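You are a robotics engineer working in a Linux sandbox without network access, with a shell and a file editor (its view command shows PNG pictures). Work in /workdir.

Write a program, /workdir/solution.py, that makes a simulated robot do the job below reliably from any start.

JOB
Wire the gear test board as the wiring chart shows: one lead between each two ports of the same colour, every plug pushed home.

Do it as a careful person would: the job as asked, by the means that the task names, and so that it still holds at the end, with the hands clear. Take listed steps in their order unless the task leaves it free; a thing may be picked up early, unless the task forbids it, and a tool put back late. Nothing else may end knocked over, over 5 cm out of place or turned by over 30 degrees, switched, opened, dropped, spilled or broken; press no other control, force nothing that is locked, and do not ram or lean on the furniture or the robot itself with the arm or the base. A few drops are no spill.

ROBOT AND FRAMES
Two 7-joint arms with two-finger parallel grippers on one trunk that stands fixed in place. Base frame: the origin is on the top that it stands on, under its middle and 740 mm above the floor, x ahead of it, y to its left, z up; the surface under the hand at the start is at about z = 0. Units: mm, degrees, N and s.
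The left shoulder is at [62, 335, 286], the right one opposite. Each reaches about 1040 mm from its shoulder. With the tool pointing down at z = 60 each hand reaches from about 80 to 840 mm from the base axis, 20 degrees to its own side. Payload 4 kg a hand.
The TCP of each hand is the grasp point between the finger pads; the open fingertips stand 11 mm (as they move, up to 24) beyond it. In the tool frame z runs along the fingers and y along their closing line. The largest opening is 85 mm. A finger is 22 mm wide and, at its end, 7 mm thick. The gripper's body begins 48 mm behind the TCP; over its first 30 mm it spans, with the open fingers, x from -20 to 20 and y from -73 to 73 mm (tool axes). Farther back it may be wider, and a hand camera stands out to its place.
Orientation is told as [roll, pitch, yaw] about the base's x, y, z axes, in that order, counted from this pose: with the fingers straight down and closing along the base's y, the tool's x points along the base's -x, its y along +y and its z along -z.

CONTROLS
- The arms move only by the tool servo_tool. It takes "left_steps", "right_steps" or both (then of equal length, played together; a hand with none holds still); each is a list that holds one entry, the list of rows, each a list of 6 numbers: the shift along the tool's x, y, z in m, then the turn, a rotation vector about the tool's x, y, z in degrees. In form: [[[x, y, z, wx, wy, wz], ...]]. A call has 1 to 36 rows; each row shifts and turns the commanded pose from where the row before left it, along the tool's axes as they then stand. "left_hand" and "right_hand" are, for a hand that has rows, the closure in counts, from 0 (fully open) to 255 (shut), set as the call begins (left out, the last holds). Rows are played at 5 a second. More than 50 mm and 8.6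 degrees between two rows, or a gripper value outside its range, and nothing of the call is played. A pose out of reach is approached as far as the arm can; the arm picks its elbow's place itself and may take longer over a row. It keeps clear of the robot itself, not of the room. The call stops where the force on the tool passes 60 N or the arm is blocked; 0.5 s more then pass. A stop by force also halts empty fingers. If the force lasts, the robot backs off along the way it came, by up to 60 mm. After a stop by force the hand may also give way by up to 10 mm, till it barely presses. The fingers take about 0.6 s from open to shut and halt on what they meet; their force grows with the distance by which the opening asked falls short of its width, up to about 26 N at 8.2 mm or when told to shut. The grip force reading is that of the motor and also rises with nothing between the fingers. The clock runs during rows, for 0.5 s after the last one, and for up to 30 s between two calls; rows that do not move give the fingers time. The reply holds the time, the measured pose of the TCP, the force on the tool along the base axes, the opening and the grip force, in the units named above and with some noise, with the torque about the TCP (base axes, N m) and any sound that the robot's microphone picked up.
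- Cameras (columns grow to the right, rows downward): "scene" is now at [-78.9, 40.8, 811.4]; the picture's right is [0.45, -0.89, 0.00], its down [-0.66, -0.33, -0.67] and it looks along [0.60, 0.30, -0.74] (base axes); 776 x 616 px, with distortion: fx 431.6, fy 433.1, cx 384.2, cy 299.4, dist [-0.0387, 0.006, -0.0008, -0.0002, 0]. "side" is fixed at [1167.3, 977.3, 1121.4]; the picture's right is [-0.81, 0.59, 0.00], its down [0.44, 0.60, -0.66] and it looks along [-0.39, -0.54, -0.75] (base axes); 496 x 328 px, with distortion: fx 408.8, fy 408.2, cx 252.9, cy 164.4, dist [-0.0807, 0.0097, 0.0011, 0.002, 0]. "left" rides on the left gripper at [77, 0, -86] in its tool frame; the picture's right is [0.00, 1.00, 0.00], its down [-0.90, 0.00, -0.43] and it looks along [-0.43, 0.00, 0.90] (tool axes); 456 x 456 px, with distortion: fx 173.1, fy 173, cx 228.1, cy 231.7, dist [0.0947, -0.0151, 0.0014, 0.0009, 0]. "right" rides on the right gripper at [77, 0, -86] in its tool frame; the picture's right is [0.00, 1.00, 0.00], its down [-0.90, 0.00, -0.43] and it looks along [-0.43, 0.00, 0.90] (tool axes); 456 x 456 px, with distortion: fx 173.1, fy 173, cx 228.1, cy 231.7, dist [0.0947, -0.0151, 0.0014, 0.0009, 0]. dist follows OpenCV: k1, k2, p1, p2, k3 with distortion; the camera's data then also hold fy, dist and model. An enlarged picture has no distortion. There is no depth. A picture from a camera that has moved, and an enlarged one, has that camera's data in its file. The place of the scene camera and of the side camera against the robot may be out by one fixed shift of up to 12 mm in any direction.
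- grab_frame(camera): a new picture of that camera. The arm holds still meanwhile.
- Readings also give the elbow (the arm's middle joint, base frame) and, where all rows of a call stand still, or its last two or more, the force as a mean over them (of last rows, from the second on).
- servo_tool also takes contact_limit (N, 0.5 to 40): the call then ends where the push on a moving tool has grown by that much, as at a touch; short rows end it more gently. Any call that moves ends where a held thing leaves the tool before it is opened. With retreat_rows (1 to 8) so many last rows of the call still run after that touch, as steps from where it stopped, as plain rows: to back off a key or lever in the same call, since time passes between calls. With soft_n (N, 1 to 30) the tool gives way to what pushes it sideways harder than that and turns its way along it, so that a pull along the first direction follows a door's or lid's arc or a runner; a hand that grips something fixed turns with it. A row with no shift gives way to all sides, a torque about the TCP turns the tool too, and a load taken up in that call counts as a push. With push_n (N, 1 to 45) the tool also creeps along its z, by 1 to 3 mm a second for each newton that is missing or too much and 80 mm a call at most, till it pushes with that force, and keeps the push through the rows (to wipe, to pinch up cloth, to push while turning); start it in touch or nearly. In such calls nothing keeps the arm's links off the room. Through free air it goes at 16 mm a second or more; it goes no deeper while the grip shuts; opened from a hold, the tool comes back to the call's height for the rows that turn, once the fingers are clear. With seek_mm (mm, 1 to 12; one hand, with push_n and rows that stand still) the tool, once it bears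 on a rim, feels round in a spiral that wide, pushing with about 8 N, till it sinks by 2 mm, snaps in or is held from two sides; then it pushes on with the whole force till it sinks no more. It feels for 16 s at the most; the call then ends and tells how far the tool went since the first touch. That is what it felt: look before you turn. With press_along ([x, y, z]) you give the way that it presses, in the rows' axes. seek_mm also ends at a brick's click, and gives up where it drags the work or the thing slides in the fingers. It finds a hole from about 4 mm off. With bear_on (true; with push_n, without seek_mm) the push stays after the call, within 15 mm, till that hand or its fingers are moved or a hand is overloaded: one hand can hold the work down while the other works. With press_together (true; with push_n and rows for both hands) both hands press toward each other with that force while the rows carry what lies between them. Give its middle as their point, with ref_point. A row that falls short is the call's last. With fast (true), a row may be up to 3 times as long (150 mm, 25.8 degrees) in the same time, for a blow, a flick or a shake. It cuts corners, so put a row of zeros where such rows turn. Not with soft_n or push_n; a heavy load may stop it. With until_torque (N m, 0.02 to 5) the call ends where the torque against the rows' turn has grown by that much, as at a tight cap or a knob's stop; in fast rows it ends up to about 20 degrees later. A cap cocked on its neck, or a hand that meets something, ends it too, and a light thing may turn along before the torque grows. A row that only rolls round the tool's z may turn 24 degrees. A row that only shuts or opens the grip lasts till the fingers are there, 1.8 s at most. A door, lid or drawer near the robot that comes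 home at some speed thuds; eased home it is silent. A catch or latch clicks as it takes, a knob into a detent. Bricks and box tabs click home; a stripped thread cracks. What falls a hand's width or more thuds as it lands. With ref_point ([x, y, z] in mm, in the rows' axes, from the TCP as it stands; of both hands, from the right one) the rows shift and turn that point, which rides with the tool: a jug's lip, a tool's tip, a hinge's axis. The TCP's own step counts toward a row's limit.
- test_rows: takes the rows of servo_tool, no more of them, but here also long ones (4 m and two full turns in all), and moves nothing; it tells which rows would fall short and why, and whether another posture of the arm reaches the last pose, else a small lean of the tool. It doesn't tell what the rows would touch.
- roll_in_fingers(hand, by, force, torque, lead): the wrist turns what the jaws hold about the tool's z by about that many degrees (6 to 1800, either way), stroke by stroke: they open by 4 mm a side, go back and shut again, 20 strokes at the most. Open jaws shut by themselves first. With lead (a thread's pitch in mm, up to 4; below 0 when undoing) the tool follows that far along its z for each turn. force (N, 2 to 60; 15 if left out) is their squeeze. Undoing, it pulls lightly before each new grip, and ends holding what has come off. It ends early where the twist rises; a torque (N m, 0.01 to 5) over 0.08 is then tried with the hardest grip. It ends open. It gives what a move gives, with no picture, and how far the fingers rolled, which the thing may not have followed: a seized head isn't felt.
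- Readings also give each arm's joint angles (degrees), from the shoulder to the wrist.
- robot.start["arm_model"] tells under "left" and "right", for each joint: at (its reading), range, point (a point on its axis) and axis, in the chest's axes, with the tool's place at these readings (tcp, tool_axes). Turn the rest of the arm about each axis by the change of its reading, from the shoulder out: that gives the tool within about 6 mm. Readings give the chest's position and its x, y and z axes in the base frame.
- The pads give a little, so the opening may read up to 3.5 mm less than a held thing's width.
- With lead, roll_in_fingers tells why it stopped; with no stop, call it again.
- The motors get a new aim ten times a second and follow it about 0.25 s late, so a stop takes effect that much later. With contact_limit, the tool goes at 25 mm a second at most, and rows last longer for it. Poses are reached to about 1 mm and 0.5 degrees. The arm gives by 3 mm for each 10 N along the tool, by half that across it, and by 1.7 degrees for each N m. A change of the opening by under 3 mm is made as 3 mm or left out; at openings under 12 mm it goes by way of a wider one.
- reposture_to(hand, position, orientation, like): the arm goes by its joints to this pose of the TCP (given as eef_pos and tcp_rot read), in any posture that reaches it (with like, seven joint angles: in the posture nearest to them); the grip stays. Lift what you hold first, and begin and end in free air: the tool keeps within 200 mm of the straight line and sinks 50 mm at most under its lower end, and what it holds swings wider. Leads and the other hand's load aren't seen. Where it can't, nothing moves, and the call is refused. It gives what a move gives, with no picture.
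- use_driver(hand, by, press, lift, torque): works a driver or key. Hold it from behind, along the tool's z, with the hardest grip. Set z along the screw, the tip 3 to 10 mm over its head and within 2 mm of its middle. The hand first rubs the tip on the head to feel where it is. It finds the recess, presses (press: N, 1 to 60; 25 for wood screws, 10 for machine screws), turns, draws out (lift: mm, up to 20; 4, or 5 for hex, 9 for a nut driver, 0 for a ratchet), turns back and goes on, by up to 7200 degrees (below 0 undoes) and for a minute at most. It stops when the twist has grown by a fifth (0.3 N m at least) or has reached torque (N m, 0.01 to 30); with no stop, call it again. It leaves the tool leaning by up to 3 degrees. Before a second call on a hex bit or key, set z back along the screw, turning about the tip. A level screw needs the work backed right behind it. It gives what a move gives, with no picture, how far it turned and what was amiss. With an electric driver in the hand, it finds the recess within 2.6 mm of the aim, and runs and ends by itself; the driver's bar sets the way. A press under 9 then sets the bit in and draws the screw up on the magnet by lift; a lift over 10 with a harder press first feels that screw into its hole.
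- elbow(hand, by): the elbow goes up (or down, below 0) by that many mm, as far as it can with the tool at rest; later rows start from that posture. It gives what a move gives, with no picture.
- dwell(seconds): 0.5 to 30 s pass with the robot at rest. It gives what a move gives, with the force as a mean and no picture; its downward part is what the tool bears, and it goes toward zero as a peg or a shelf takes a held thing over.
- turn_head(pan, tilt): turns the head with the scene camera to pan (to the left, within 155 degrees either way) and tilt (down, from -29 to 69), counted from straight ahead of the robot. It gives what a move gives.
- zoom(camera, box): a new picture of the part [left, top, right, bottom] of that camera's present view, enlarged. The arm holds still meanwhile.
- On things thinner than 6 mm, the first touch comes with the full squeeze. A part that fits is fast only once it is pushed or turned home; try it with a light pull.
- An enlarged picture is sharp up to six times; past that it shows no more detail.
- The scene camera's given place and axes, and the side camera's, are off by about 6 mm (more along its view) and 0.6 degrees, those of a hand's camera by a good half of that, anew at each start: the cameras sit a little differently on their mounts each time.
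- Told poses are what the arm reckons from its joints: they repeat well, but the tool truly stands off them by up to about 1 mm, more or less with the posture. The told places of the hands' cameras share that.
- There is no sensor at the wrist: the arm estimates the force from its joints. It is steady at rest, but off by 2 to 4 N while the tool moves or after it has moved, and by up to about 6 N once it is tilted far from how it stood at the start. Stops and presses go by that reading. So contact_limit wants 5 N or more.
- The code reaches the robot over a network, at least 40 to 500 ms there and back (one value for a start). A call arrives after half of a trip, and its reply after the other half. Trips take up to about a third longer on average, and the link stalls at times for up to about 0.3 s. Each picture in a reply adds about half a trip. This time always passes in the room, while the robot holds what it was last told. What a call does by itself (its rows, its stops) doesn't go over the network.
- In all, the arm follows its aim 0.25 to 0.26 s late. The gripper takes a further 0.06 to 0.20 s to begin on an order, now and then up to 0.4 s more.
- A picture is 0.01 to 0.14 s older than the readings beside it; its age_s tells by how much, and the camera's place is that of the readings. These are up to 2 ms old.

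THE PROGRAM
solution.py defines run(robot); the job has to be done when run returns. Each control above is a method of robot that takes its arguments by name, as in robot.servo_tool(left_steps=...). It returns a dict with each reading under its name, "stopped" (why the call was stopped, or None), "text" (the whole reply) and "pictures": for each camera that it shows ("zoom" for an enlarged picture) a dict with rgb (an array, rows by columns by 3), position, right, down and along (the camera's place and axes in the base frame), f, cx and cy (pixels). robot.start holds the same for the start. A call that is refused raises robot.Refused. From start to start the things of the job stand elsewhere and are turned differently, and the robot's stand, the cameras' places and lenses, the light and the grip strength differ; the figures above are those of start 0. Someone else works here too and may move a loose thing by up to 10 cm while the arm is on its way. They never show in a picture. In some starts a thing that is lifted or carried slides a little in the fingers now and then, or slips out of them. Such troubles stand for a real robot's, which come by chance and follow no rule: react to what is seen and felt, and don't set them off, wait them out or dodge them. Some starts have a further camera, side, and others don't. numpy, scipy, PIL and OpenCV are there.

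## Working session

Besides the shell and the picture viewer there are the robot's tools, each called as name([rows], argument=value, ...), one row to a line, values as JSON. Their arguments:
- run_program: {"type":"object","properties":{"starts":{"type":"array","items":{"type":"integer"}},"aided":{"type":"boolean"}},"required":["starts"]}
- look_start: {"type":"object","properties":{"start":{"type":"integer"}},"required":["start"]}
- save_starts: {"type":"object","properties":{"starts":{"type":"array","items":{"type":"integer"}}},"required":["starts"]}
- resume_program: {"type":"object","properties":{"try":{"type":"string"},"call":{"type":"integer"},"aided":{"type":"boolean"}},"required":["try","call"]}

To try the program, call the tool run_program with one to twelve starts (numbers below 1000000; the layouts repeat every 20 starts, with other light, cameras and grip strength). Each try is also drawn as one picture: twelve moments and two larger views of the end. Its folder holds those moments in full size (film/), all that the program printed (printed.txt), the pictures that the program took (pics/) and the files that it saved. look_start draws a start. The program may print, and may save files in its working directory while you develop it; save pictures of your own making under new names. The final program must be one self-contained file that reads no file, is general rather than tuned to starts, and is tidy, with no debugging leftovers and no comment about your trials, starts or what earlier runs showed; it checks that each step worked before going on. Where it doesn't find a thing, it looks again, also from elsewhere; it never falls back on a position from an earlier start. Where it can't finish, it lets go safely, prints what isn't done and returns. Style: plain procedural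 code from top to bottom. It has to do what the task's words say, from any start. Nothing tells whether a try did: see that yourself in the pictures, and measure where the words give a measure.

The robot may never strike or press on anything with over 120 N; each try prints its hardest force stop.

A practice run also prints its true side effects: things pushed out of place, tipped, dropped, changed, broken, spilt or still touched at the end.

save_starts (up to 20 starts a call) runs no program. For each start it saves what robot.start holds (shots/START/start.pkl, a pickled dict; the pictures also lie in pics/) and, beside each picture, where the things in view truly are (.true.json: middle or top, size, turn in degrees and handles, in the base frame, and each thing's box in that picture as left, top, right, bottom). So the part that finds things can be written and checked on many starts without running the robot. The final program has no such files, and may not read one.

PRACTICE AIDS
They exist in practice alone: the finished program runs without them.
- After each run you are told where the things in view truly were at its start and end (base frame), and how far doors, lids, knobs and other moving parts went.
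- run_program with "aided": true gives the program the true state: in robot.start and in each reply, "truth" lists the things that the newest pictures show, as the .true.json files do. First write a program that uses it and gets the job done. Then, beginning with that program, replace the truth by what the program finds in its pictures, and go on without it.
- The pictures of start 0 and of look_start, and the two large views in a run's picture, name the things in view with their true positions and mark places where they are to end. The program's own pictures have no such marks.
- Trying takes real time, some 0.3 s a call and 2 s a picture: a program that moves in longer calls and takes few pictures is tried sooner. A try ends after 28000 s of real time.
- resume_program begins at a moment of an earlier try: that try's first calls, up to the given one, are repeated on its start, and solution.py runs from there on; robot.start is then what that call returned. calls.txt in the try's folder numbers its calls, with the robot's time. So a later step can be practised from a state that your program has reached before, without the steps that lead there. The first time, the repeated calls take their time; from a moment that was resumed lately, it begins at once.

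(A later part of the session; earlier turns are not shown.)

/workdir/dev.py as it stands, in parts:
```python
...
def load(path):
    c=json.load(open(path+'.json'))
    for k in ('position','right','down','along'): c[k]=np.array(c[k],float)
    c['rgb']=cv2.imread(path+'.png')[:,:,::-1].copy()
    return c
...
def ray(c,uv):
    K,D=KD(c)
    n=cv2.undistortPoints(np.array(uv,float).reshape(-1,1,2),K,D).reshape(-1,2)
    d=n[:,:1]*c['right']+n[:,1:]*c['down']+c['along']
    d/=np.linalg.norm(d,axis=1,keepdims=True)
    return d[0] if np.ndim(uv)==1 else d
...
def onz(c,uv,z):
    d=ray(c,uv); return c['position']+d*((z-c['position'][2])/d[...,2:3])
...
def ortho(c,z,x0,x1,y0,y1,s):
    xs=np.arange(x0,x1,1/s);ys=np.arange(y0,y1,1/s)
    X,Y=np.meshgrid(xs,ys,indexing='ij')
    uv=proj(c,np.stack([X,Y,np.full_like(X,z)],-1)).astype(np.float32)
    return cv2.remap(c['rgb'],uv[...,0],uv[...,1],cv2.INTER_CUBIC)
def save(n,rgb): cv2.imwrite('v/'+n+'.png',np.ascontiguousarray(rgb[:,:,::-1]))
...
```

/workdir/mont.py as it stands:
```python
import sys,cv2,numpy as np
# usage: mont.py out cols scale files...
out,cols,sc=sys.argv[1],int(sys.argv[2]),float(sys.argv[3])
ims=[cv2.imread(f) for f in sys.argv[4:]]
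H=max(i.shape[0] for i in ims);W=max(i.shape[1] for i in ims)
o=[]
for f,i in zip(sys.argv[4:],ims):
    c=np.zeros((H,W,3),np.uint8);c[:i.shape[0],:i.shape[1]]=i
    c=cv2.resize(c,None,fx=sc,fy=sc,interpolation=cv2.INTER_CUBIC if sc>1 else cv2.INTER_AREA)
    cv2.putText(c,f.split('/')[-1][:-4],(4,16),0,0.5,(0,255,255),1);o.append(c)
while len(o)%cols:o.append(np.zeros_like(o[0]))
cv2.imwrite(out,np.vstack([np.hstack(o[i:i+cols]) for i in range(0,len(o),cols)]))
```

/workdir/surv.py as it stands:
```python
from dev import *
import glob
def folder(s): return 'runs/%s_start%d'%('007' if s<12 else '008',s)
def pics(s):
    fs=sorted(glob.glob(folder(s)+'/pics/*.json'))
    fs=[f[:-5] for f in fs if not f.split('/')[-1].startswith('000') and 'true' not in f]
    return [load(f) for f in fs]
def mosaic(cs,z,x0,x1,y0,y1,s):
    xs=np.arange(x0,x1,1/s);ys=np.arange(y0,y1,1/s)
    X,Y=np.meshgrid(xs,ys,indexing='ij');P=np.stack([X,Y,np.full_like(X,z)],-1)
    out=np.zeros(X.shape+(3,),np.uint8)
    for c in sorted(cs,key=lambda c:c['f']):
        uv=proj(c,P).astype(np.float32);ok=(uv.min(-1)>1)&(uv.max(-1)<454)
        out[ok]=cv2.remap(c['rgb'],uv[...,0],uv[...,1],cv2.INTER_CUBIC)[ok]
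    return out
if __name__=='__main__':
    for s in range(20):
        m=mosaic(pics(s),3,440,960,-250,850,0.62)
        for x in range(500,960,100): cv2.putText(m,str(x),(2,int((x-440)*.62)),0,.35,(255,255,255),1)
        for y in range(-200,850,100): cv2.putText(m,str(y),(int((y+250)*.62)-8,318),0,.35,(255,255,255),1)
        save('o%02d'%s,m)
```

View /workdir/v/a.png

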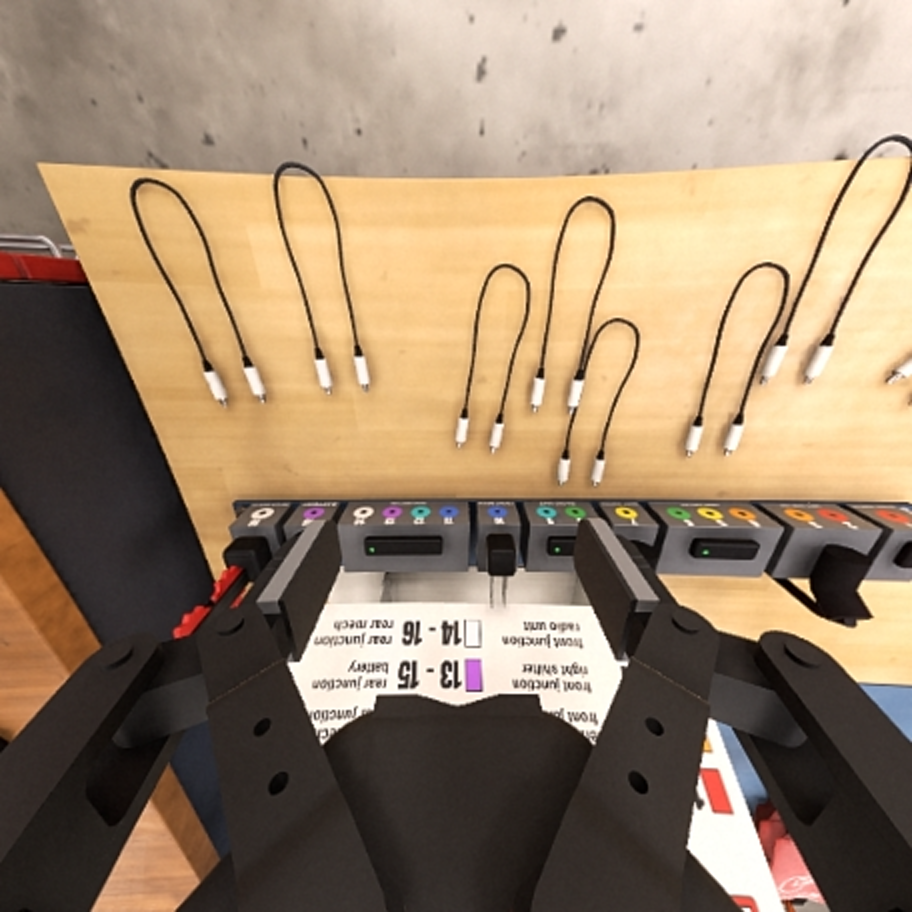

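View /workdir/v/b.png

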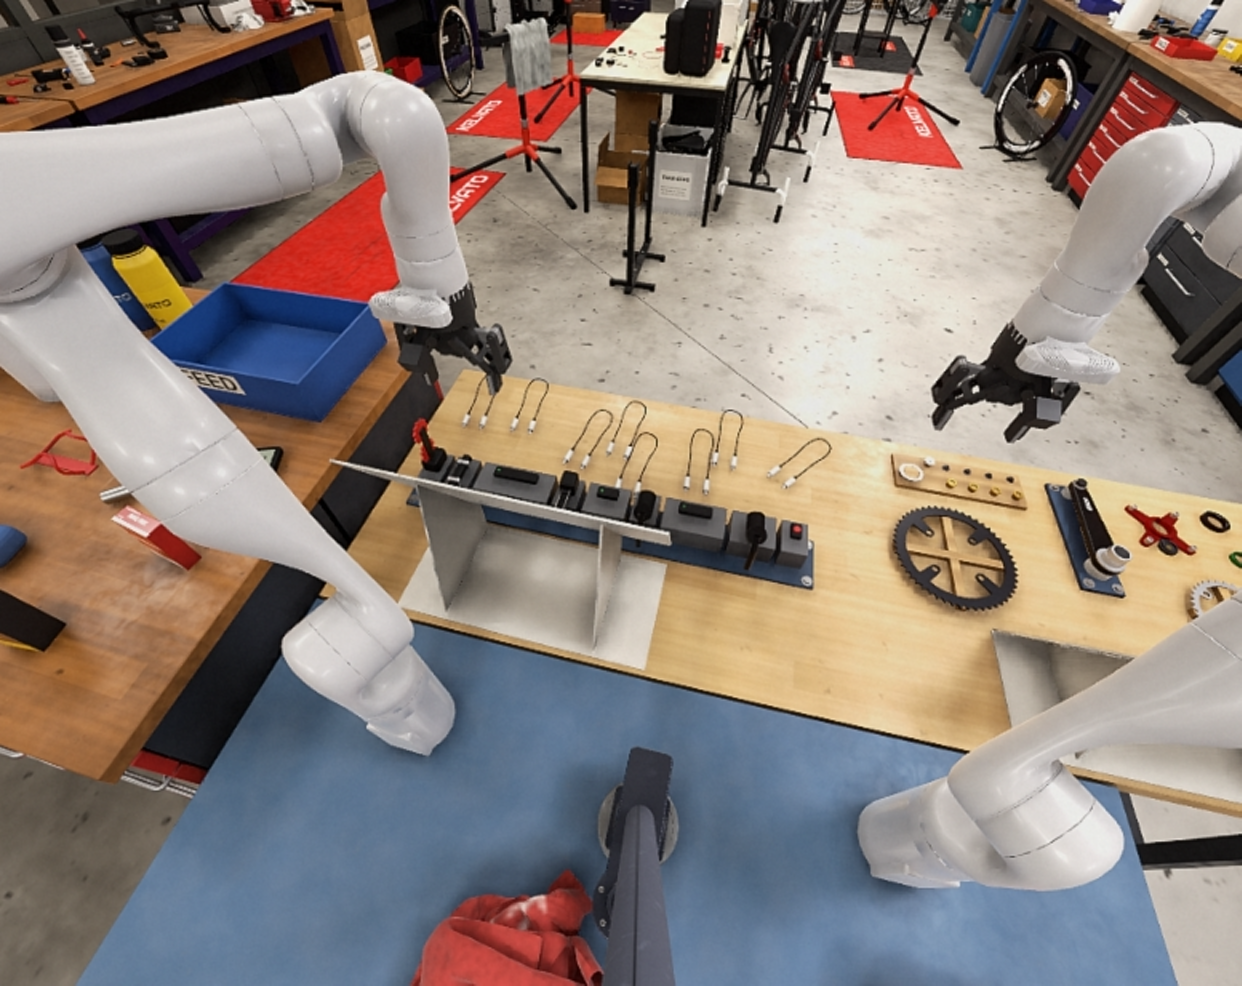

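```bash
cd /workdir; python - <<'E'
from dev import *
sc=load('shots/1/pics/000_scene');lf=load('runs/007_start1/pics/007_left')
def pl(c,a,b):
    n=np.cross(ray(c,a),ray(c,b));return n,n@c['position']
def line(p,q):
    A=np.array([p[0],q[0],[1,0,0]]);return [np.linalg.solve(A,[p[1],q[1],x]).round(0) for x in (300,600)]
print('bench lower edge',line(pl(sc,np.array([113,780])/1.6,np.array([410,372])/1.6),pl(lf,np.array([0,490])/2,np.array([100,638])/2)))
print('table end',onz(lf,np.array([38,162])/2,0),onz(lf,np.array([210,570])/2,0))
print('bench far corner z=.. ',[onz(sc,np.array([400,345])/1.6,z).round() for z in (100,150,200)])
print('port16',onz(lf,np.array([262,515])/2,30))
# chart top corners at z=333
import glob
ims=[]
for s in range(20):
    c=load(f'shots/{s}/pics/000_scene')
    o=ortho(c,333,200,400,-100,600,0.9)
    for x in (250,300,350): cv2.line(o,(0,int((x-200)*.9)),(12,int((x-200)*.9)),(255,0,0),1)
    for y in range(0,600,100): cv2.line(o,(int((y+100)*.9),0),(int((y+100)*.9),12),(255,0,0),1)
    save('c%02d'%s,o)
E
python mont.py v/m.png 3 0.72 v/c??.png
```

```text
bench lower edge [array([300., 683.,  50.]), array([600., 662.,  72.])]
table end [794.2631501  582.13279611   0.        ] [395.30014484 582.79185838   0.        ]
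bench far corner z=..  [array([746., 703., 100.]), array([688., 655., 150.]), array([630., 606., 200.])]
port16 [497.21496217 482.64021657  30.        ]
```

View /workdir/v/m.png

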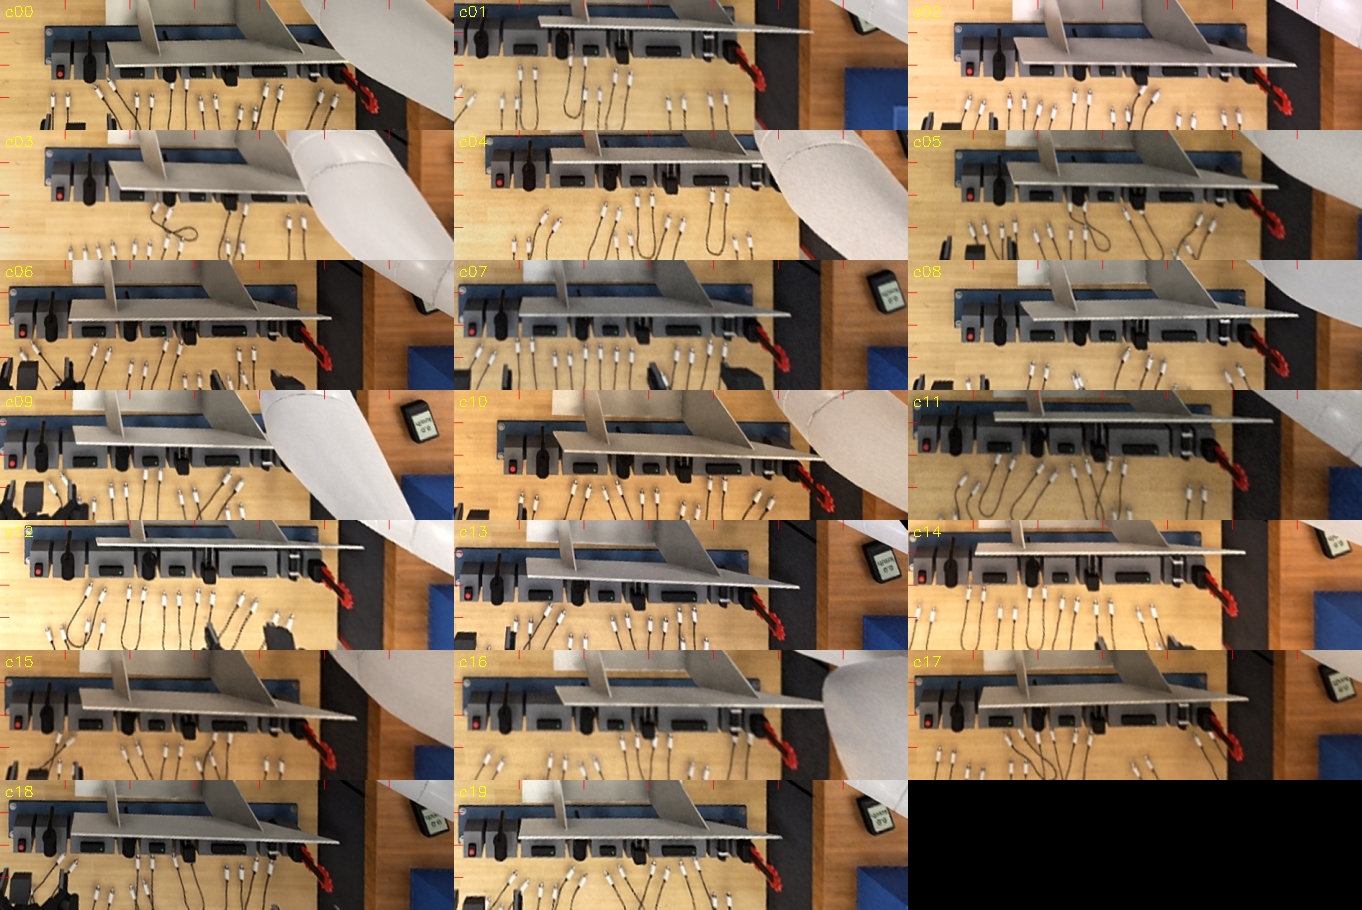

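```bash
cd /workdir; cat runs/007_start0/pics/008_zoom.json; echo; cat runs/007_start0/pics/007_left.json; echo; python - <<'E'
import pickle
s=pickle.load(open('shots/0/start.pkl','rb'))
print(s.keys()); print(s['arm_model']['left']); print(s['pictures']['left'].keys())
E
cat runs/007_start0/log.txt | cut -c1-260
```

```text
{"position": [716.2, 269.4, 357.7], "right": [-0.0017, -1.0, 0.0006], "down": [-0.9048, 0.0017, 0.4256], "along": [-0.4256, 0.0002, -0.9048], "f": 556.0, "cx": 674.7, "cy": 485.2, "age_s": 0.12}
{"position": [716.4, 269.2, 357.6], "right": [-0.0018, -1.0, 0.0003], "down": [-0.9047, 0.0017, 0.4259], "along": [-0.4259, 0.0005, -0.9047], "f": 173.1, "cx": 228.1, "cy": 231.7, "fy": 173.0, "dist": [0.0947, -0.0151, 0.0014, 0.0009, 0], "model": "radial", "age_s": 0.121}
dict_keys(['stopped', 'text', 'time_s', 'left_eef_pos', 'left_tcp_rot', 'left_wrist_force', 'left_ft_torque', 'left_opening', 'left_grasp_force', 'left_joint angles', 'left_elbow', 'right_eef_pos', 'right_tcp_rot', 'right_wrist_force', 'right_ft_torque', 'right_opening', 'right_grasp_force', 'right_joint angles', 'right_elbow', 'chest position', 'chest axes', 'head pan, tilt', 'pictures', 'arm_model'])
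{'at': [23.12, 12.88, 57.48, 92.04, -10.92, 81.08, -144.65], 'range': [[-175.0, 175.0], [-126.0, 126.0], [-175.0, 175.0], [2.0, 145.0], [-175.0, 175.0], [-117.0, 117.0], [-175.0, 175.0]], 'point': [[60.0, 330.0, -128.3], [62.1, 334.9, 0.0], [107.7, 322.4, 205.1], [154.3, 298.8, 409.0], [325.6, 412.9, 375.6], [411.0, 473.4, 359.3], [411.2, 473.4, 191.8]], 'axis': [[0.0, 0.0, -1.0], [0.3926, 0.9197, 0.0], [0.205, -0.0875, 0.9748], [-0.545, 0.8171, 0.188], [0.8052, 0.5725, -0.1545], [-0.5794, 0.8151, 0.0008], [0.0001, 0.001, -1.0]], 'slides': [False, False, False, False, False, False, False], 'tcp': [411.2, 473.6, 49.8], 'tool_axes': [[-1.0, -0.001, -0.0001], [-0.001, 1.0, 0.001], [0.0001, 0.001, -1.0]]}
dict_keys(['position', 'right', 'down', 'along', 'f', 'cx', 'cy', 'fy', 'dist', 'model', 'age_s', 'rgb'])
 left 1.3 [411.0, 473.3, 439.9] [0.1, -0.1, 0.0] F [2.4, 1.6, -0.5] T [-0.18, 0.26, -0.32] op 85.3 0.0 q [21.1, 12.1, 57.8, 73.3, -10.4, 99.9, -145.8] el [150.1, 304.0, 695.8] None []
 right 1.3 [374.7, 28.2, 440.0] [0.1, -0.1, 0.0] F [-1.3, 0.8, -2.5] T [-0.1, -0.21, 0.0] op 85.3 0.1 q [48.8, 24.1, 0.6, 51.2, -0.3, 104.6, 131.7] el [177.1, -204.1, 670.0] None []
rep right 8.8 [469.7, -349.8, 439.9] [-0.2, 0.0, 179.9] F [-1.3, 1.3, -0.6] T [-0.14, -0.24, 0.03] op 85.3 0.0 q [-5.4, 14.0, -3.3, 66.0, 0.6, 100.1, 2.2] el [160.2, -345.1, 694.0] None []
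rep left 17.1 [520.5, 335.1, 439.9] [-0.1, -0.2, -179.7] F [1.2, 0.2, -0.4] T [0.06, 0.29, -0.32] op 85.3 0.0 q [-0.3, 21.7, 0.9, 54.9, -0.2, 103.6, 0.7] el [216.1, 335.9, 676.8] None []
 left 19.4 [640.2, 268.3, 270.1] [0.1, 0.2, 179.9] F [1.1, 1.8, 0.0] T [-0.41, 0.09, -0.12] op 85.3 0.0 q [6.0, 39.8, 0.3, 55.6, -0.2, 84.4, -5.7] el [328.0, 307.0, 609.1] None []
```

```bash
mkdir -p /workdir/src && cd /workdir && cat > src/a_head.py <<'E'
"""Wire the gear test board: one lead between each two ports of the same colour.

Lengths are in mm, angles in degrees, places in the robot's base frame.
"""
import itertools
from types import SimpleNamespace

import cv2
import numpy as np
from scipy.ndimage import map_coordinates
from scipy.optimize import least_squares, minimize
from scipy.spatial.transform import Rotation

# The board: its ports stand in one row on an upright face that looks away from the robot.
PORT_SPACING = np.array([0, 55, 87, 142, 174, 206, 261, 316, 348, 403, 458, 490, 522, 554, 609, 664.0])
PORT_HEIGHT = 30.0
RING_RADIUS = 10.6

# A lead: pin, white barrel and black boot at either end of a black cable.
PLUG_RADIUS = 5.5
BARREL_HALF = 13.0
PLUG_HALF = 23.0
CABLE_LENGTH = 290.0

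UP = np.array([0.0, 0.0, 1.0])
E
cat > src/b_vision.py <<'E'


# ---------------------------------------------------------------- cameras

def heading(angle):
    """The level unit vector at an angle from the base's x axis."""
    angle = np.radians(angle)
    return np.stack([np.cos(angle), np.sin(angle), 0 * angle], -1)


def wrap(angle):
    return (angle + 180.0) % 360.0 - 180.0


def make_view(picture, mount):
    """A picture with its camera's pose, corrected by the mount's turn and shift."""
    told = Rotation.from_matrix(np.array([picture[k] for k in ("right", "down", "along")], float).T).as_matrix()
    return SimpleNamespace(
        picture=picture, rgb=np.asarray(picture["rgb"], np.float32), f=picture["f"],
        middle=np.array([picture["cx"], picture["cy"]]),
        eye=np.array(picture["position"], float) + told @ mount[3:],
        axes=told @ Rotation.from_rotvec(mount[:3], degrees=True).as_matrix())


def project(view, points):
    local = (np.asarray(points, float) - view.eye) @ view.axes
    return view.middle + view.f * local[..., :2] / np.maximum(local[..., 2:], 1e-3)


def in_picture(view, pixels, margin=1.0):
    return ((pixels > margin) & (pixels < np.array(view.rgb.shape[1::-1]) - 1 - margin)).all(-1)


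def colours_at(view, points):
    """The picture's colours at a table of points, and which of them it shows."""
    pixels = project(view, points).astype(np.float32)
    rgb = cv2.remap(view.rgb, pixels[..., 0], pixels[..., 1], cv2.INTER_LINEAR, borderMode=cv2.BORDER_REPLICATE)
    return rgb, in_picture(view, pixels)


def slide_to_height(eye, points, height):
    """Where the sight lines from the eye through the points reach a height."""
    points = np.asarray(points, float)
    return eye + (points - eye) * (height - eye[2]) / (points[..., 2:] - eye[2])


def level_grid(corner, size, height, scale=1.0):
    x, y = np.meshgrid(np.arange(0, size[0], 1 / scale), np.arange(0, size[1], 1 / scale), indexing="ij")
    return np.stack([x + corner[0], y + corner[1], np.full_like(x, height)], -1)


def disc(diameter):
    return cv2.getStructuringElement(cv2.MORPH_ELLIPSE, (int(diameter) | 1,) * 2)


# ---------------------------------------------------------------- the board

def make_board(x, y, z, yaw):
    origin, out, along = np.array([x, y, z]), heading(yaw), heading(yaw + 90)
    return SimpleNamespace(origin=origin, yaw=yaw, out=out, along=along, ports=origin + PORT_SPACING[:, None] * along)


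def spot_board(views):
    """The board's rough pose from the row of coloured rings, or None."""
    corner, size = (300, -500), (500, 1400)
    grid = level_grid(corner, size, PORT_HEIGHT)
    rings = np.zeros(size, np.float32)
    for view in views:
        rgb, shown = colours_at(view, grid)
        chroma = cv2.blur(rgb.max(-1) - rgb.min(-1), (2, 3))
        inner = np.minimum(np.roll(chroma, 7, 1), np.roll(chroma, -7, 1))
        outer = np.maximum(np.roll(chroma, 15, 1), np.roll(chroma, -15, 1))
        rings = np.maximum(rings, np.clip((inner - outer) / 35, 0, 1) * shown)
    rings = cv2.GaussianBlur(rings, (0, 0), 1.5)
    best = (0.0,)
    for yaw in np.arange(-15, 15.01, 0.5):
        shifts = np.rint(PORT_SPACING[:, None] * heading(yaw + 90)[:2]).astype(int)
        total = sum(np.roll(rings, -shift, (0, 1)) for shift in shifts)
        i, j = np.unravel_index(total.argmax(), size)
        best = max(best, (total[i, j], corner[0] + i, corner[1] + j, yaw))
    return make_board(best[1], best[2], PORT_HEIGHT, best[3]) if best[0] > 5 else None


def fit_ring(view, centre, board):
    """The middle of a port's ring in the board's face and the ring's colour, or None."""
    angles = np.linspace(0, 2 * np.pi, 72, endpoint=False)
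    unit = np.stack([np.cos(angles), np.sin(angles)], -1)
    spokes = unit @ np.array([board.along, UP])
    radius = RING_RADIUS
    for span in (4.5, 4.5, 2.5, 1.5):
        radii = np.arange(radius - span, radius + span, 0.1)
        profiles, shown = colours_at(view, centre + spokes[:, None] * radii[:, None])
        if not shown.all():
            return None
        colour = np.median(colours_at(view, centre + 7.3 * spokes[None])[0][0], 0)
        face = np.median(profiles[:, -1], 0)
        contrast = np.linalg.norm(colour - face)
        if contrast < 25:
            return None
        share = (profiles - face) @ (colour - face) / contrast ** 2
        edge = []
        for k in np.flatnonzero(np.linalg.norm(profiles[:, -1] - face, axis=1) < 0.3 * contrast):
            for j in np.flatnonzero((share[k, :-1] >= 0.5) & (share[k, 1:] < 0.5))[-1:]:
                edge.append(unit[k] * (radii[j] + 0.1 * (share[k, j] - 0.5) / (share[k, j] - share[k, j + 1])))
        if len(edge) < 25:
            return None
        fit = least_squares(lambda c: np.linalg.norm(edge - c[:2], axis=1) - c[2], [0, 0, radius],
                            loss="soft_l1", f_scale=0.1)
        centre = centre + fit.x[0] * board.along + fit.x[1] * UP
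        radius = float(np.clip(fit.x[2], RING_RADIUS - 1, RING_RADIUS + 1))
    return (centre, colour) if len(edge) > 45 and np.median(abs(fit.fun)) < 0.2 else None


def cheapest_pairing(cost, items):
    """The way of pairing up the items with the lowest total cost: (total, pairs)."""
    best = [np.inf, []]
    floor = {i: min((cost[i][j] for j in items if j != i), default=0) / 2 for i in items}

    def extend(rest, total, pairs):
        if not rest:
            best[:] = total, pairs
            return
        for mate in sorted(rest[1:], key=lambda j: cost[rest[0]][j]):
            others = [i for i in rest[1:] if i != mate]
            subtotal = total + cost[rest[0]][mate]
            if subtotal + sum(floor[i] for i in others) < best[0] - 1e-6:
                extend(others, subtotal, pairs + [(rest[0], mate)])

    extend(sorted(items, key=floor.get), 0.0, [])
    return best


# ---------------------------------------------------------------- the leads

def table_map(views, board, corner, size, scale):
    """How dark (cable, boot) and how white (barrel) the table is, seen from above at the plugs' height."""
    grid = level_grid(corner, size, PLUG_RADIUS, scale)
    in_front = (grid - board.origin) @ board.out > 9
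    dark, white, weight = (np.zeros(grid.shape[:2], np.float32) for _ in range(3))
    for view in views:
        rgb, shown = colours_at(view, grid)
        red, blue = rgb[..., 0] + 1, rgb[..., 2] + 1
        lit = cv2.morphologyEx(red, cv2.MORPH_CLOSE, disc(15 * scale))
        blueness = blue / red
        wood = shown & in_front & (blueness < 0.68) & (red > 0.8 * lit) & (red > 50)
        if wood.sum() < 100:
            continue
        wood_blueness = np.median(blueness[wood])
        wood = (wood & (blueness < wood_blueness + 0.08)).astype(np.float32)
        box = (int(45 * scale),) * 2
        wood_share = cv2.blur(wood, box)
        wood_blue = cv2.blur(blue * wood, box) / np.maximum(wood_share, 1e-3)
        pale = np.minimum((blueness - wood_blueness - 0.06) / 0.2, (blue / (wood_blue + 1) - 0.8) / 0.4)
        trust = np.minimum(cv2.distanceTransform(shown.astype(np.uint8), cv2.DIST_L2, 3), 10 * scale)
        dark += trust * np.clip((0.8 - red / lit) / 0.45, 0, 1)
        white += trust * np.clip(pale, 0, 1) * (wood_share > 0.25)
        weight += trust
    weight = np.maximum(weight, 1e-3)
    return SimpleNamespace(dark=dark / weight * in_front, white=white / weight * in_front,
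                           corner=np.array(corner, float), scale=scale, eye=views[0].eye)


def read_map(table, layer, points):
    cells = (np.asarray(points)[..., :2] - table.corner) * table.scale
    return map_coordinates(layer, np.moveaxis(cells, -1, 0), order=1)


def plug_points(places, yaws, along, across):
    """Points of plugs: along counts from the barrel's middle toward the boot."""
    along, across = (v.ravel()[:, None] for v in np.meshgrid(along, across))
    yaws = np.asarray(yaws, float)[..., None]
    return np.asarray(places)[..., None, :2] + along * heading(yaws)[..., :2] + across * heading(yaws + 90)[..., :2]


def plug_likeness(table, places, yaws, step=4.0):
    """How much the map looks like a plug at these places, with its boot toward these yaws."""
    def mean(layer, along, across):
        return read_map(table, layer, plug_points(places, yaws, along, across)).mean(-1)

    length = np.arange(-12, 12.1, step)
    barrel = mean(table.white, length, [-4.6, -2.5, 0, 2.5, 4.6])
    flanks = mean(table.white, length, [-6.6, 6.6])
    ends = mean(table.white, [-14.5, 14.5], [-4.5, -3, 3, 4.5])
    boot = mean(table.dark, [14.5, 16, 17.5], [-2.5, 0, 2.5]) + mean(table.dark, [19, 21], [-1.2, 1.2])
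    return barrel - 0.35 * flanks - 0.35 * ends + 0.25 * boot


def settle_plug(table, place, yaw):
    """The best fit near a rough one."""
    start = np.array([place[0], place[1], yaw])
    fit = minimize(lambda v: -plug_likeness(table, v[:2], v[2], 2.0), start, method="Nelder-Mead",
                   options=dict(initial_simplex=start + np.vstack([np.zeros(3), np.diag([1.5, 1.5, 5])]), xatol=0.05))
    place, axis = np.array([fit.x[0], fit.x[1], PLUG_RADIUS]), heading(fit.x[2])
    # The barrel's ends are seen by their upper rims, which seem shifted away from the camera.
    seen = place.copy()
    place += axis * 0.8 * PLUG_RADIUS * ((table.eye - place) @ axis) / (table.eye[2] - PLUG_RADIUS)
    return SimpleNamespace(place=place, seen=seen, yaw=wrap(fit.x[2]), likeness=-fit.fun)


def find_plugs(table):
    """The plugs that lie on the table."""
    white = cv2.morphologyEx((table.white > 0.5).astype(np.uint8), cv2.MORPH_CLOSE, disc(5 * table.scale))
    stride = max(1, int(table.scale))
    core = cv2.erode(white, disc(5 * table.scale))[::stride, ::stride]
    near_dark = cv2.dilate(table.dark, np.ones((int(33 * table.scale),) * 2))[::stride, ::stride] > 0.7
    places = np.argwhere((core > 0) & near_dark) * stride / table.scale + table.corner
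    places = places[::1 + len(places) // 6000]
    if not len(places):
        return []
    yaws = np.arange(-180, 180, 10.0)
    scores = np.array([plug_likeness(table, places, np.full(len(places), yaw), 6.0) for yaw in yaws])
    best, turn = scores.max(0), yaws[scores.argmax(0)]
    plugs = []
    while best.max() > 0.6:
        k = best.argmax()
        plug = settle_plug(table, places[k], turn[k])
        offsets = places - plug.seen[:2]
        best[(abs(offsets @ heading(plug.yaw)[:2]) < 20) & (abs(offsets @ heading(plug.yaw + 90)[:2]) < 7.5)] = 0
        best[k] = 0
        if plug.likeness > 0.8 and all(np.linalg.norm(plug.place - p.place) > 8 for p in plugs):
            plugs.append(plug)
    return plugs


def trace_cable(table, start, yaw, plugs):
    """Follow the dark line from a boot; gives {index of the plug it may end in: (cost, path)}."""
    step, beam = 4.0, 250
    turns = np.array([0, -4, 4, -9, 9, -15, 15, -23, 23.0])
    boots = np.array([p.seen + PLUG_HALF * heading(p.yaw) for p in plugs]).reshape(-1, 3)
    boot_yaws = np.array([p.yaw for p in plugs])
    paths = np.array([[start + side * heading(yaw + 90)] for side in (0, -1, 1, -2.5, 2.5)])
    yaws, costs, bends = np.full(len(paths), float(yaw)), np.zeros(len(paths)), np.zeros(len(paths))
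    ends = {}
    for n in range(1, int((CABLE_LENGTH + 45) / step)):
        parents = np.repeat(np.arange(len(paths)), len(turns))
        turn = np.tile(turns, len(paths))
        yaws = yaws[parents] + turn
        tips = paths[parents, -1] + step * heading(yaws)
        tips[:, 2] = PLUG_RADIUS + (start[2] - PLUG_RADIUS) * (1 + np.cos(np.pi * min(n * step / 110, 1))) / 2
        seen = slide_to_height(table.eye, np.stack([tips, (tips + paths[parents, -1]) / 2]), PLUG_RADIUS)
        cover = np.maximum(read_map(table, table.line, seen), 0.6 * read_map(table, table.white, seen)).mean(0)
        costs = costs[parents] + 2 * (1 - cover) ** 2 + (turn / 28) ** 2 + ((turn - bends[parents]) / 30) ** 2
        order = np.argsort(costs)
        cells = np.rint(np.column_stack([tips[order, :2] / 1.5, yaws[order] / 8])).astype(int)
        keep = order[np.sort(np.unique(cells @ [1 << 24, 1 << 12, 1], return_index=True)[1])][:beam]
        paths = np.concatenate([paths[parents[keep]], tips[keep, None]], 1)
        yaws, costs, bends = yaws[keep], costs[keep], 0.5 * bends[parents[keep]] + 0.5 * turn[keep]
        if n * step > CABLE_LENGTH - 70 and len(plugs):
            miss = np.linalg.norm(paths[:, -1, None] - boots, axis=-1)
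            askew = abs(wrap(yaws[:, None] + 180 - boot_yaws))
            totals = costs[:, None] + (miss / 3) ** 2 + (askew / 20) ** 2 + ((n * step - CABLE_LENGTH) / 9) ** 2
            for j in np.flatnonzero(miss.min(0) < 10):
                k = totals[:, j].argmin()
                if totals[k, j] < ends.get(j, (np.inf,))[0]:
                    ends[j] = (totals[k, j], paths[k])
    return ends
E
cat > tv.py <<'E'
import sys,time
exec(open('src/a_head.py').read()+open('src/b_vision.py').read())
from surv import pics
import dev
out=[]
for s in map(int,sys.argv[1:]):
    cs=pics(s); vs=[make_view(c,np.zeros(6)) for c in cs[4:7]]
    t=time.time(); b=spot_board(vs); t1=time.time()-t
    rings=[[fit_ring(v,p,b) for v in vs] for p in b.ports]
    T=table_map(vs,b,(b.origin[0],b.origin[1]-160),(380,960),1.0); T.line=cv2.GaussianBlur(T.dark,(0,0),0.7); T.line=np.clip(T.line/0.8,0,1)
    t=time.time(); pl=find_plugs(T); t2=time.time()-t
    t=time.time(); E=[trace_cable(T,p.seen+PLUG_HALF*heading(p.yaw),p.yaw,pl) for p in pl]; t3=time.time()-t
    print(s,b.origin,b.yaw,'rings',sum(any(x is not None for x in r) for r in rings),'plugs',len(pl),'minlike %.2f'%min(p.likeness for p in pl),'t %.1f %.1f %.1f'%(t1,t2,t3))
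    print('   ',[sorted([(round(c),int(j),len(p)*4-4) for j,(c,p) in e.items() if j!=i])[:2] for i,e in enumerate(E)])
    im=np.stack([T.white,T.dark,T.dark],-1)*160; im=np.ascontiguousarray(im.astype(np.uint8))
    px=lambda P:tuple(int(v) for v in ((P[:2]-T.corner)[::-1]))
    for i,p in enumerate(pl):
        cv2.line(im,px(p.seen),px(p.seen+20*heading(p.yaw)),(255,255,0),1); cv2.putText(im,str(i),px(p.seen-25*heading(p.yaw)),0,.4,(255,255,255))
        e={j:v for j,v in E[i].items() if j!=i}
        if e:
            c,path=min(e.values(),key=lambda v:v[0])
            cv2.polylines(im,[np.array([px(q) for q in path])],False,(255,0,255),1)
    dev.save('t%02d'%s,im)
E
python tv.py 0 3 5 8 12 15; python mont.py v/m.png 2 0.75 v/t{00,03,05,08,12,15}.png
```

```text
0 [555. -25.  30.] 0.5 rings 11 plugs 16 minlike 1.02 t 0.5 0.5 1.1
    [[(4, 4, 288)], [(4, 6, 288), (44, 8, 236)], [(4, 3, 288)], [(4, 2, 288)], [(4, 0, 288), (51, 14, 232)], [(4, 7, 288)], [(4, 1, 288)], [(4, 5, 288)], [(4, 10, 292), (43, 1, 240)], [(3, 11, 288)], [(4, 8, 292)], [(3, 9, 288)], [], [(3, 14, 292)], [(4, 13, 292), (51, 4, 232)], []]
3 [549. -27.  30.] 0.0 rings 15 plugs 16 minlike 1.25 t 0.5 0.6 1.1
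    [[(15, 1, 276)], [(15, 0, 276)], [(4, 4, 284)], [(9, 5, 284)], [(4, 2, 284)], [(9, 3, 288)], [(17, 8, 272), (20, 9, 268)], [(3, 10, 288)], [(13, 12, 272), (17, 6, 268)], [(20, 12, 268), (21, 6, 264)], [(3, 7, 288)], [], [(15, 8, 272), (41, 4, 328)], [(4, 14, 288)], [(4, 13, 284)], []]
5 [553. -30.  30.] 1.0 rings 8 plugs 16 minlike 1.15 t 0.5 0.6 1.1
    [[(4, 1, 296), (8, 11, 304)], [(4, 0, 296), (4, 3, 280)], [(3, 7, 292)], [(3, 11, 292), (4, 1, 280)], [(7, 5, 296)], [(7, 4, 296)], [(5, 12, 300), (10, 8, 312)], [(3, 2, 292)], [(4, 10, 292), (10, 6, 312)], [(50, 13, 232)], [(3, 8, 296), (4, 12, 284)], [(4, 3, 296), (8, 0, 304)], [(4, 6, 300), (4, 10, 284)], [(3, 14, 288), (49, 9, 232)], [(3, 13, 288)], []]
8 [547. -27.  30.] 0.0 rings 13 plugs 16 minlike 0.83 t 0.5 0.7 1.1
    [[(6, 10, 288)], [(91, 7, 324)], [], [], [(3, 5, 292)], [(4, 4, 292)], [(3, 8, 288)], [], [(3, 6, 288)], [], [(5, 0, 288), (35, 2, 296)], [(17, 7, 288)], [(4, 13, 288), (47, 10, 236)], [(4, 12, 288)], [], []]
12 [503. -78.  30.] 0.0 rings 15 plugs 17 minlike 0.81 t 0.5 0.6 1.2
    [[(3, 1, 288)], [(4, 0, 288)], [(3, 3, 288)], [(4, 2, 288)], [(3, 9, 288)], [(3, 8, 288)], [(3, 11, 288), (15, 12, 272)], [(4, 10, 288)], [(3, 5, 288)], [(4, 4, 288)], [(3, 7, 288)], [(3, 6, 284), (10, 12, 296)], [(15, 11, 268), (38, 6, 244)], [(45, 6, 248)], [(19, 11, 256), (31, 6, 248)], [], []]
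15 [ 553. -123.   30.] 0.0 rings 16 plugs 15 minlike 1.25 t 0.5 0.6 1.0
    [[(4, 1, 284), (29, 3, 328)], [(4, 0, 284), (46, 2, 236)], [(4, 3, 288), (46, 1, 236)], [(3, 2, 288), (33, 0, 328)], [(4, 6, 284), (5, 8, 296)], [(3, 8, 288), (7, 6, 276)], [(4, 4, 284), (7, 5, 276)], [(4, 13, 284)], [(3, 5, 288), (4, 4, 296)], [(4, 12, 284)], [], [], [(4, 9, 284)], [(4, 7, 284), (39, 14, 240)], [(38, 13, 240), (66, 11, 320)]]
```

View /workdir/v/m.png

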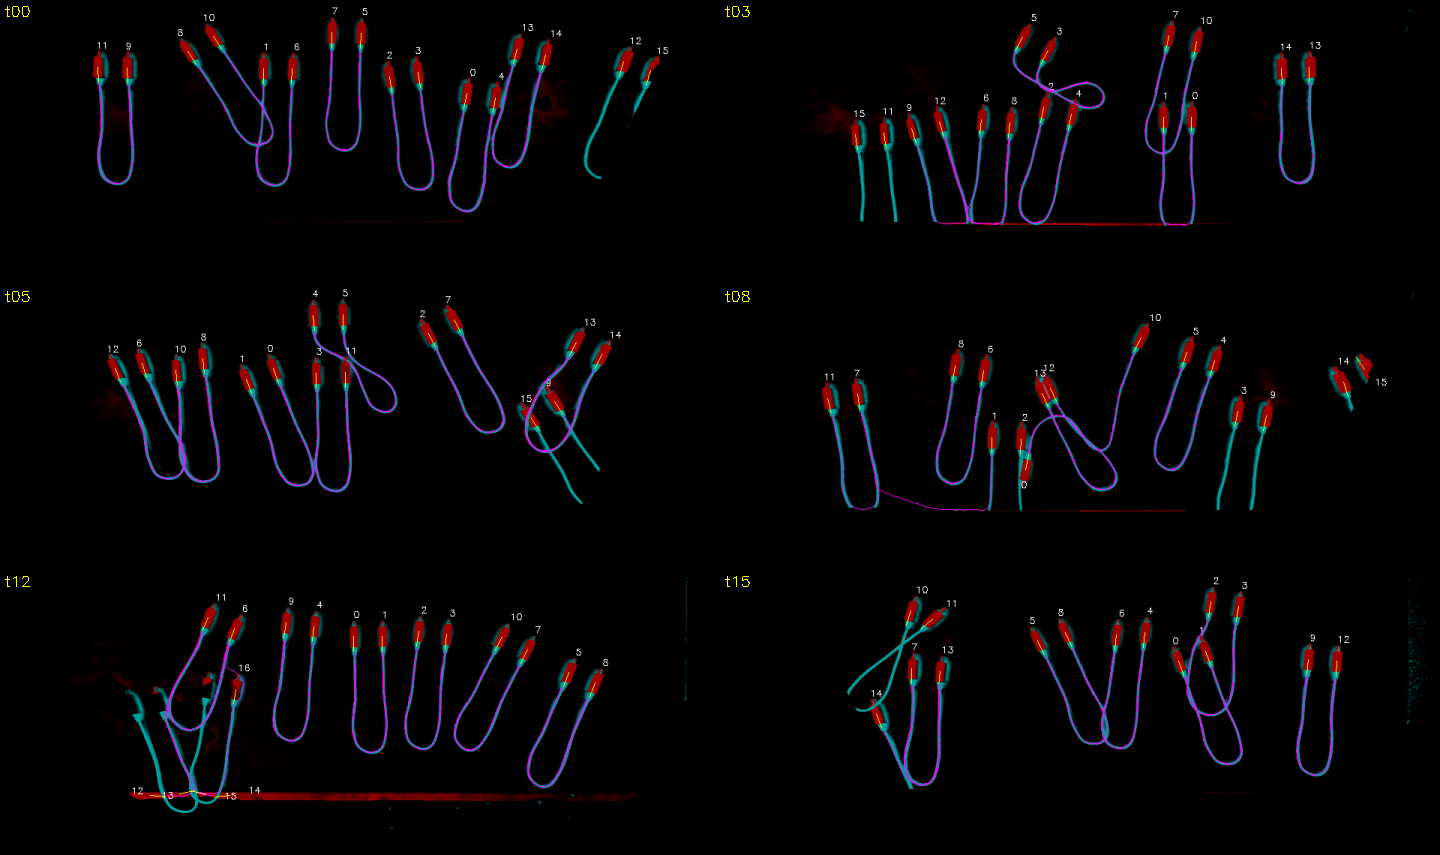

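```bash
cd /workdir && python - <<'E'
s=open('src/b_vision.py').read()
a=s.index('def table_map'); b=s.index('def read_map')
s=s[:a]+'''def table_map(views, board, corner, size, scale):
    """The table from above, at the plugs' height: how dark, how black (cable, boot) and how white (barrel)."""
    grid = level_grid(corner, size, PLUG_RADIUS, scale)
    in_front = (grid - board.origin) @ board.out > 9
    layers, weight = np.zeros((3,) + in_front.shape, np.float32), np.zeros(in_front.shape, np.float32)
    for view in views:
        rgb, shown = colours_at(view, grid)
        shown &= in_front & (project(view, grid)[..., 1] < view.finger_row)
        if not shown.any():
            continue
        rgb[~shown] = np.median(rgb[shown], 0)
        ground = cv2.medianBlur(rgb.astype(np.uint8), int(45 * scale) | 1) + np.float32(1)
        red, blue = rgb[..., 0] + 1, rgb[..., 2] + 1
        shade = red / cv2.morphologyEx(red, cv2.MORPH_CLOSE, disc(15 * scale))
        greyer = blue / red - ground[..., 2] / ground[..., 0]
        dark = (0.75 - shade) / 0.4
        black = np.minimum(dark, np.maximum((greyer - 0.02) / 0.15, (0.3 - shade) / 0.1))
        white = np.minimum((greyer - 0.05) / 0.17, (blue / ground[..., 2] - 0.75) / 0.4)
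        trust = np.minimum(cv2.distanceTransform(shown.astype(np.uint8), cv2.DIST_L2, 3), 10 * scale)
        layers += trust * np.clip([dark, black, white], 0, 1)
        weight += trust
    dark, black, white = layers / np.maximum(weight, 1e-3)
    line = np.where((weight > 0) | ~in_front, np.minimum(cv2.GaussianBlur(dark, (0, 0), 0.7 * scale) / 0.8, 1), 0.55)
    return SimpleNamespace(dark=dark, black=black, white=white, line=line,
                           corner=np.array(corner[:2], float), scale=scale, eye=views[0].eye)


'''+s[b:]
s=s.replace('''        middle=np.array([picture["cx"], picture["cy"]]),
''','''        middle=np.array([picture["cx"], picture["cy"]]), finger_row=picture["cy"] + FINGER_SLOPE * picture["f"],
''')
s=s.replace('''        tips[:, 2] = PLUG_RADIUS + (start[2] - PLUG_RADIUS) * (1 + np.cos(np.pi * min(n * step / 110, 1))) / 2
''','''        tips[:, 2] = CABLE_RADIUS + (start[2] - CABLE_RADIUS) * (1 + np.cos(np.pi * min(n * step / 110, 1))) / 2
''')
a=s.index("            miss = np.linalg.norm(paths[:, -1, None]"); b=s.index("            for j in np.flatnonzero(miss")
s=s[:a]+'''            gaps = paths[:, -1, None, :2] - boots[:, :2]
            short = (gaps * heading(boot_yaws)[:, :2]).sum(-1)
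            miss = np.hypot((gaps * heading(boot_yaws + 90)[:, :2]).sum(-1), np.maximum(abs(short) - step / 2, 0))
            askew = abs(wrap(yaws[:, None] + 180 - boot_yaws))
            excess = n * step + short - CABLE_LENGTH
            totals = costs[:, None] + (miss / 2) ** 2 + (askew / 20) ** 2 + 3 * np.log1p((excess / 6) ** 2) + (excess / 20) ** 2
'''+s[b:]
s=s.replace("boots = np.array([p.seen + PLUG_HALF","boots = np.array([p.place + PLUG_HALF")
open('src/b_vision.py','w').write(s)
s=open('src/a_head.py').read()
s=s.replace("CABLE_LENGTH = 290.0\n","CABLE_RADIUS = 1.5\nCABLE_LENGTH = 290.0\n\nFINGER_SLOPE = 0.08  # the fingertips reach into a hand camera's picture up to this far below its middle\n")
open('src/a_head.py','w').write(s)
s=open('tv.py').read()
s=s.replace("; T.line=cv2.GaussianBlur(T.dark,(0,0),0.7); T.line=np.clip(T.line/0.8,0,1)","").replace("p.seen+PLUG_HALF","p.place+PLUG_HALF").replace("np.stack([T.white,T.dark,T.dark],-1)","np.stack([T.white,T.dark,T.black],-1)")
s=s.replace("    print('   ',[sorted","    if 0: print('   ',[sorted")
s=s.replace("    im=np.stack","""    n=len(pl);C=np.full((n,n),60.)
    for i,e in enumerate(E):
        for j,(c,p) in e.items(): C[i,j]=min(c,60)
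    C=(C+C.T)/2
    if n%2==0:
        t=time.time();tot,pairs=cheapest_pairing(C,list(range(n))); print('   ',[(round(C[i,j]),round(np.linalg.norm(pl[i].place-pl[j].place))) for i,j in pairs],'%.1f'%(time.time()-t))
    im=np.stack""")
open('tv.py','w').write(s)
E
python tv.py $(seq 0 19); python mont.py v/m.png 2 0.75 v/t{01,05,11,12,17,19}.png
```

```text
0 [555. -25.  30.] 0.5 rings 11 plugs 16 minlike 1.18 t 0.5 0.6 1.1
    [(4, 38), (4, 39), (4, 39), (4, 39), (4, 38), (4, 39), (4, 39), (60, 39)] 0.0
1 [ 499. -178.   30.] 0.0 rings 15 plugs 16 minlike 0.83 t 0.4 0.6 1.1
    [(5, 38), (6, 38), (6, 38), (6, 37), (6, 38), (6, 38), (8, 38), (60, 662)] 0.0
2 [546. -25.  30.] 0.0 rings 16 plugs 16 minlike 0.83 t 0.4 0.5 1.1
    [(3, 38), (4, 39), (4, 38), (4, 39), (4, 38), (5, 38), (60, 39), (60, 38)] 0.0
3 [549. -27.  30.] 0.0 rings 15 plugs 16 minlike 1.23 t 0.4 0.6 1.1
    [(4, 38), (5, 38), (6, 38), (13, 38), (60, 38), (60, 38), (60, 131), (60, 206)] 0.0
4 [503. -77.  30.] 0.0 rings 16 plugs 16 minlike 1.26 t 0.4 0.6 1.1
    [(3, 38), (3, 38), (4, 38), (4, 39), (4, 38), (4, 39), (4, 38), (4, 37)] 0.0
5 [553. -30.  30.] 1.0 rings 8 plugs 16 minlike 1.17 t 0.4 0.6 1.1
    [(4, 39), (5, 39), (5, 39), (5, 39), (6, 39), (6, 37), (8, 39), (60, 39)] 0.0
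6 [ 552. -124.   30.] 0.0 rings 13 plugs 16 minlike 1.22 t 0.4 0.5 1.1
    [(5, 38), (5, 38), (6, 38), (6, 38), (6, 37), (60, 39), (60, 40), (60, 38)] 0.0
7 [ 551. -130.   30.] 0.0 rings 16 plugs 16 minlike 1.20 t 0.4 0.6 1.1
    [(3, 39), (3, 39), (3, 38), (3, 39), (3, 39), (4, 38), (4, 37), (60, 39)] 0.0
8 [547. -27.  30.] 0.0 rings 13 plugs 16 minlike 0.84 t 0.4 0.7 1.1
    [(4, 39), (4, 39), (4, 13), (7, 231), (60, 291), (60, 367), (60, 40), (60, 32)] 0.0
9 [ 554. -128.   30.] 0.0 rings 12 plugs 15 minlike 1.20 t 0.4 0.5 1.1
10 [548. -24.  30.] 0.0 rings 16 plugs 16 minlike 1.18 t 0.4 0.6 1.2
    [(4, 38), (4, 38), (4, 38), (4, 38), (4, 38), (5, 38), (5, 38), (60, 38)] 0.0
11 [ 507. -130.   30.] 0.5 rings 12 plugs 18 minlike 0.82 t 0.4 0.7 1.3
    [(3, 39), (4, 39), (4, 39), (4, 38), (4, 39), (4, 39), (32, 40), (60, 103), (60, 137)] 0.0
12 [503. -78.  30.] 0.0 rings 15 plugs 16 minlike 1.25 t 0.4 0.6 1.1
    [(3, 38), (3, 39), (4, 38), (5, 38), (5, 37), (5, 38), (5, 38), (6, 38)] 0.0
13 [ 551. -126.   30.] 0.0 rings 14 plugs 15 minlike 1.25 t 0.4 0.5 1.0
14 [ 503. -120.   30.] 0.5 rings 16 plugs 16 minlike 1.18 t 0.4 0.5 1.1
    [(3, 39), (3, 39), (3, 39), (3, 39), (4, 39), (5, 38), (5, 39), (60, 38)] 0.0
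15 [ 553. -123.   30.] 0.0 rings 16 plugs 15 minlike 1.25 t 0.4 0.5 1.0
16 [ 547. -133.   30.] 0.0 rings 12 plugs 16 minlike 1.21 t 0.4 0.5 1.1
    [(4, 38), (4, 38), (5, 38), (6, 38), (6, 37), (7, 38), (60, 38), (60, 38)] 0.0
17 [ 561. -129.   30.] 0.5 rings 15 plugs 16 minlike 1.26 t 0.4 0.6 1.1
    [(3, 39), (3, 39), (3, 39), (4, 39), (60, 38), (60, 39), (60, 675), (60, 681)] 0.0
18 [ 551. -122.   30.] 0.5 rings 15 plugs 15 minlike 1.20 t 0.4 0.5 1.1
19 [ 549. -123.   30.] -0.5 rings 16 plugs 16 minlike 1.28 t 0.4 0.6 1.1
    [(4, 38), (6, 38), (6, 38), (6, 38), (6, 37), (60, 495), (60, 564), (60, 40)] 0.0
```

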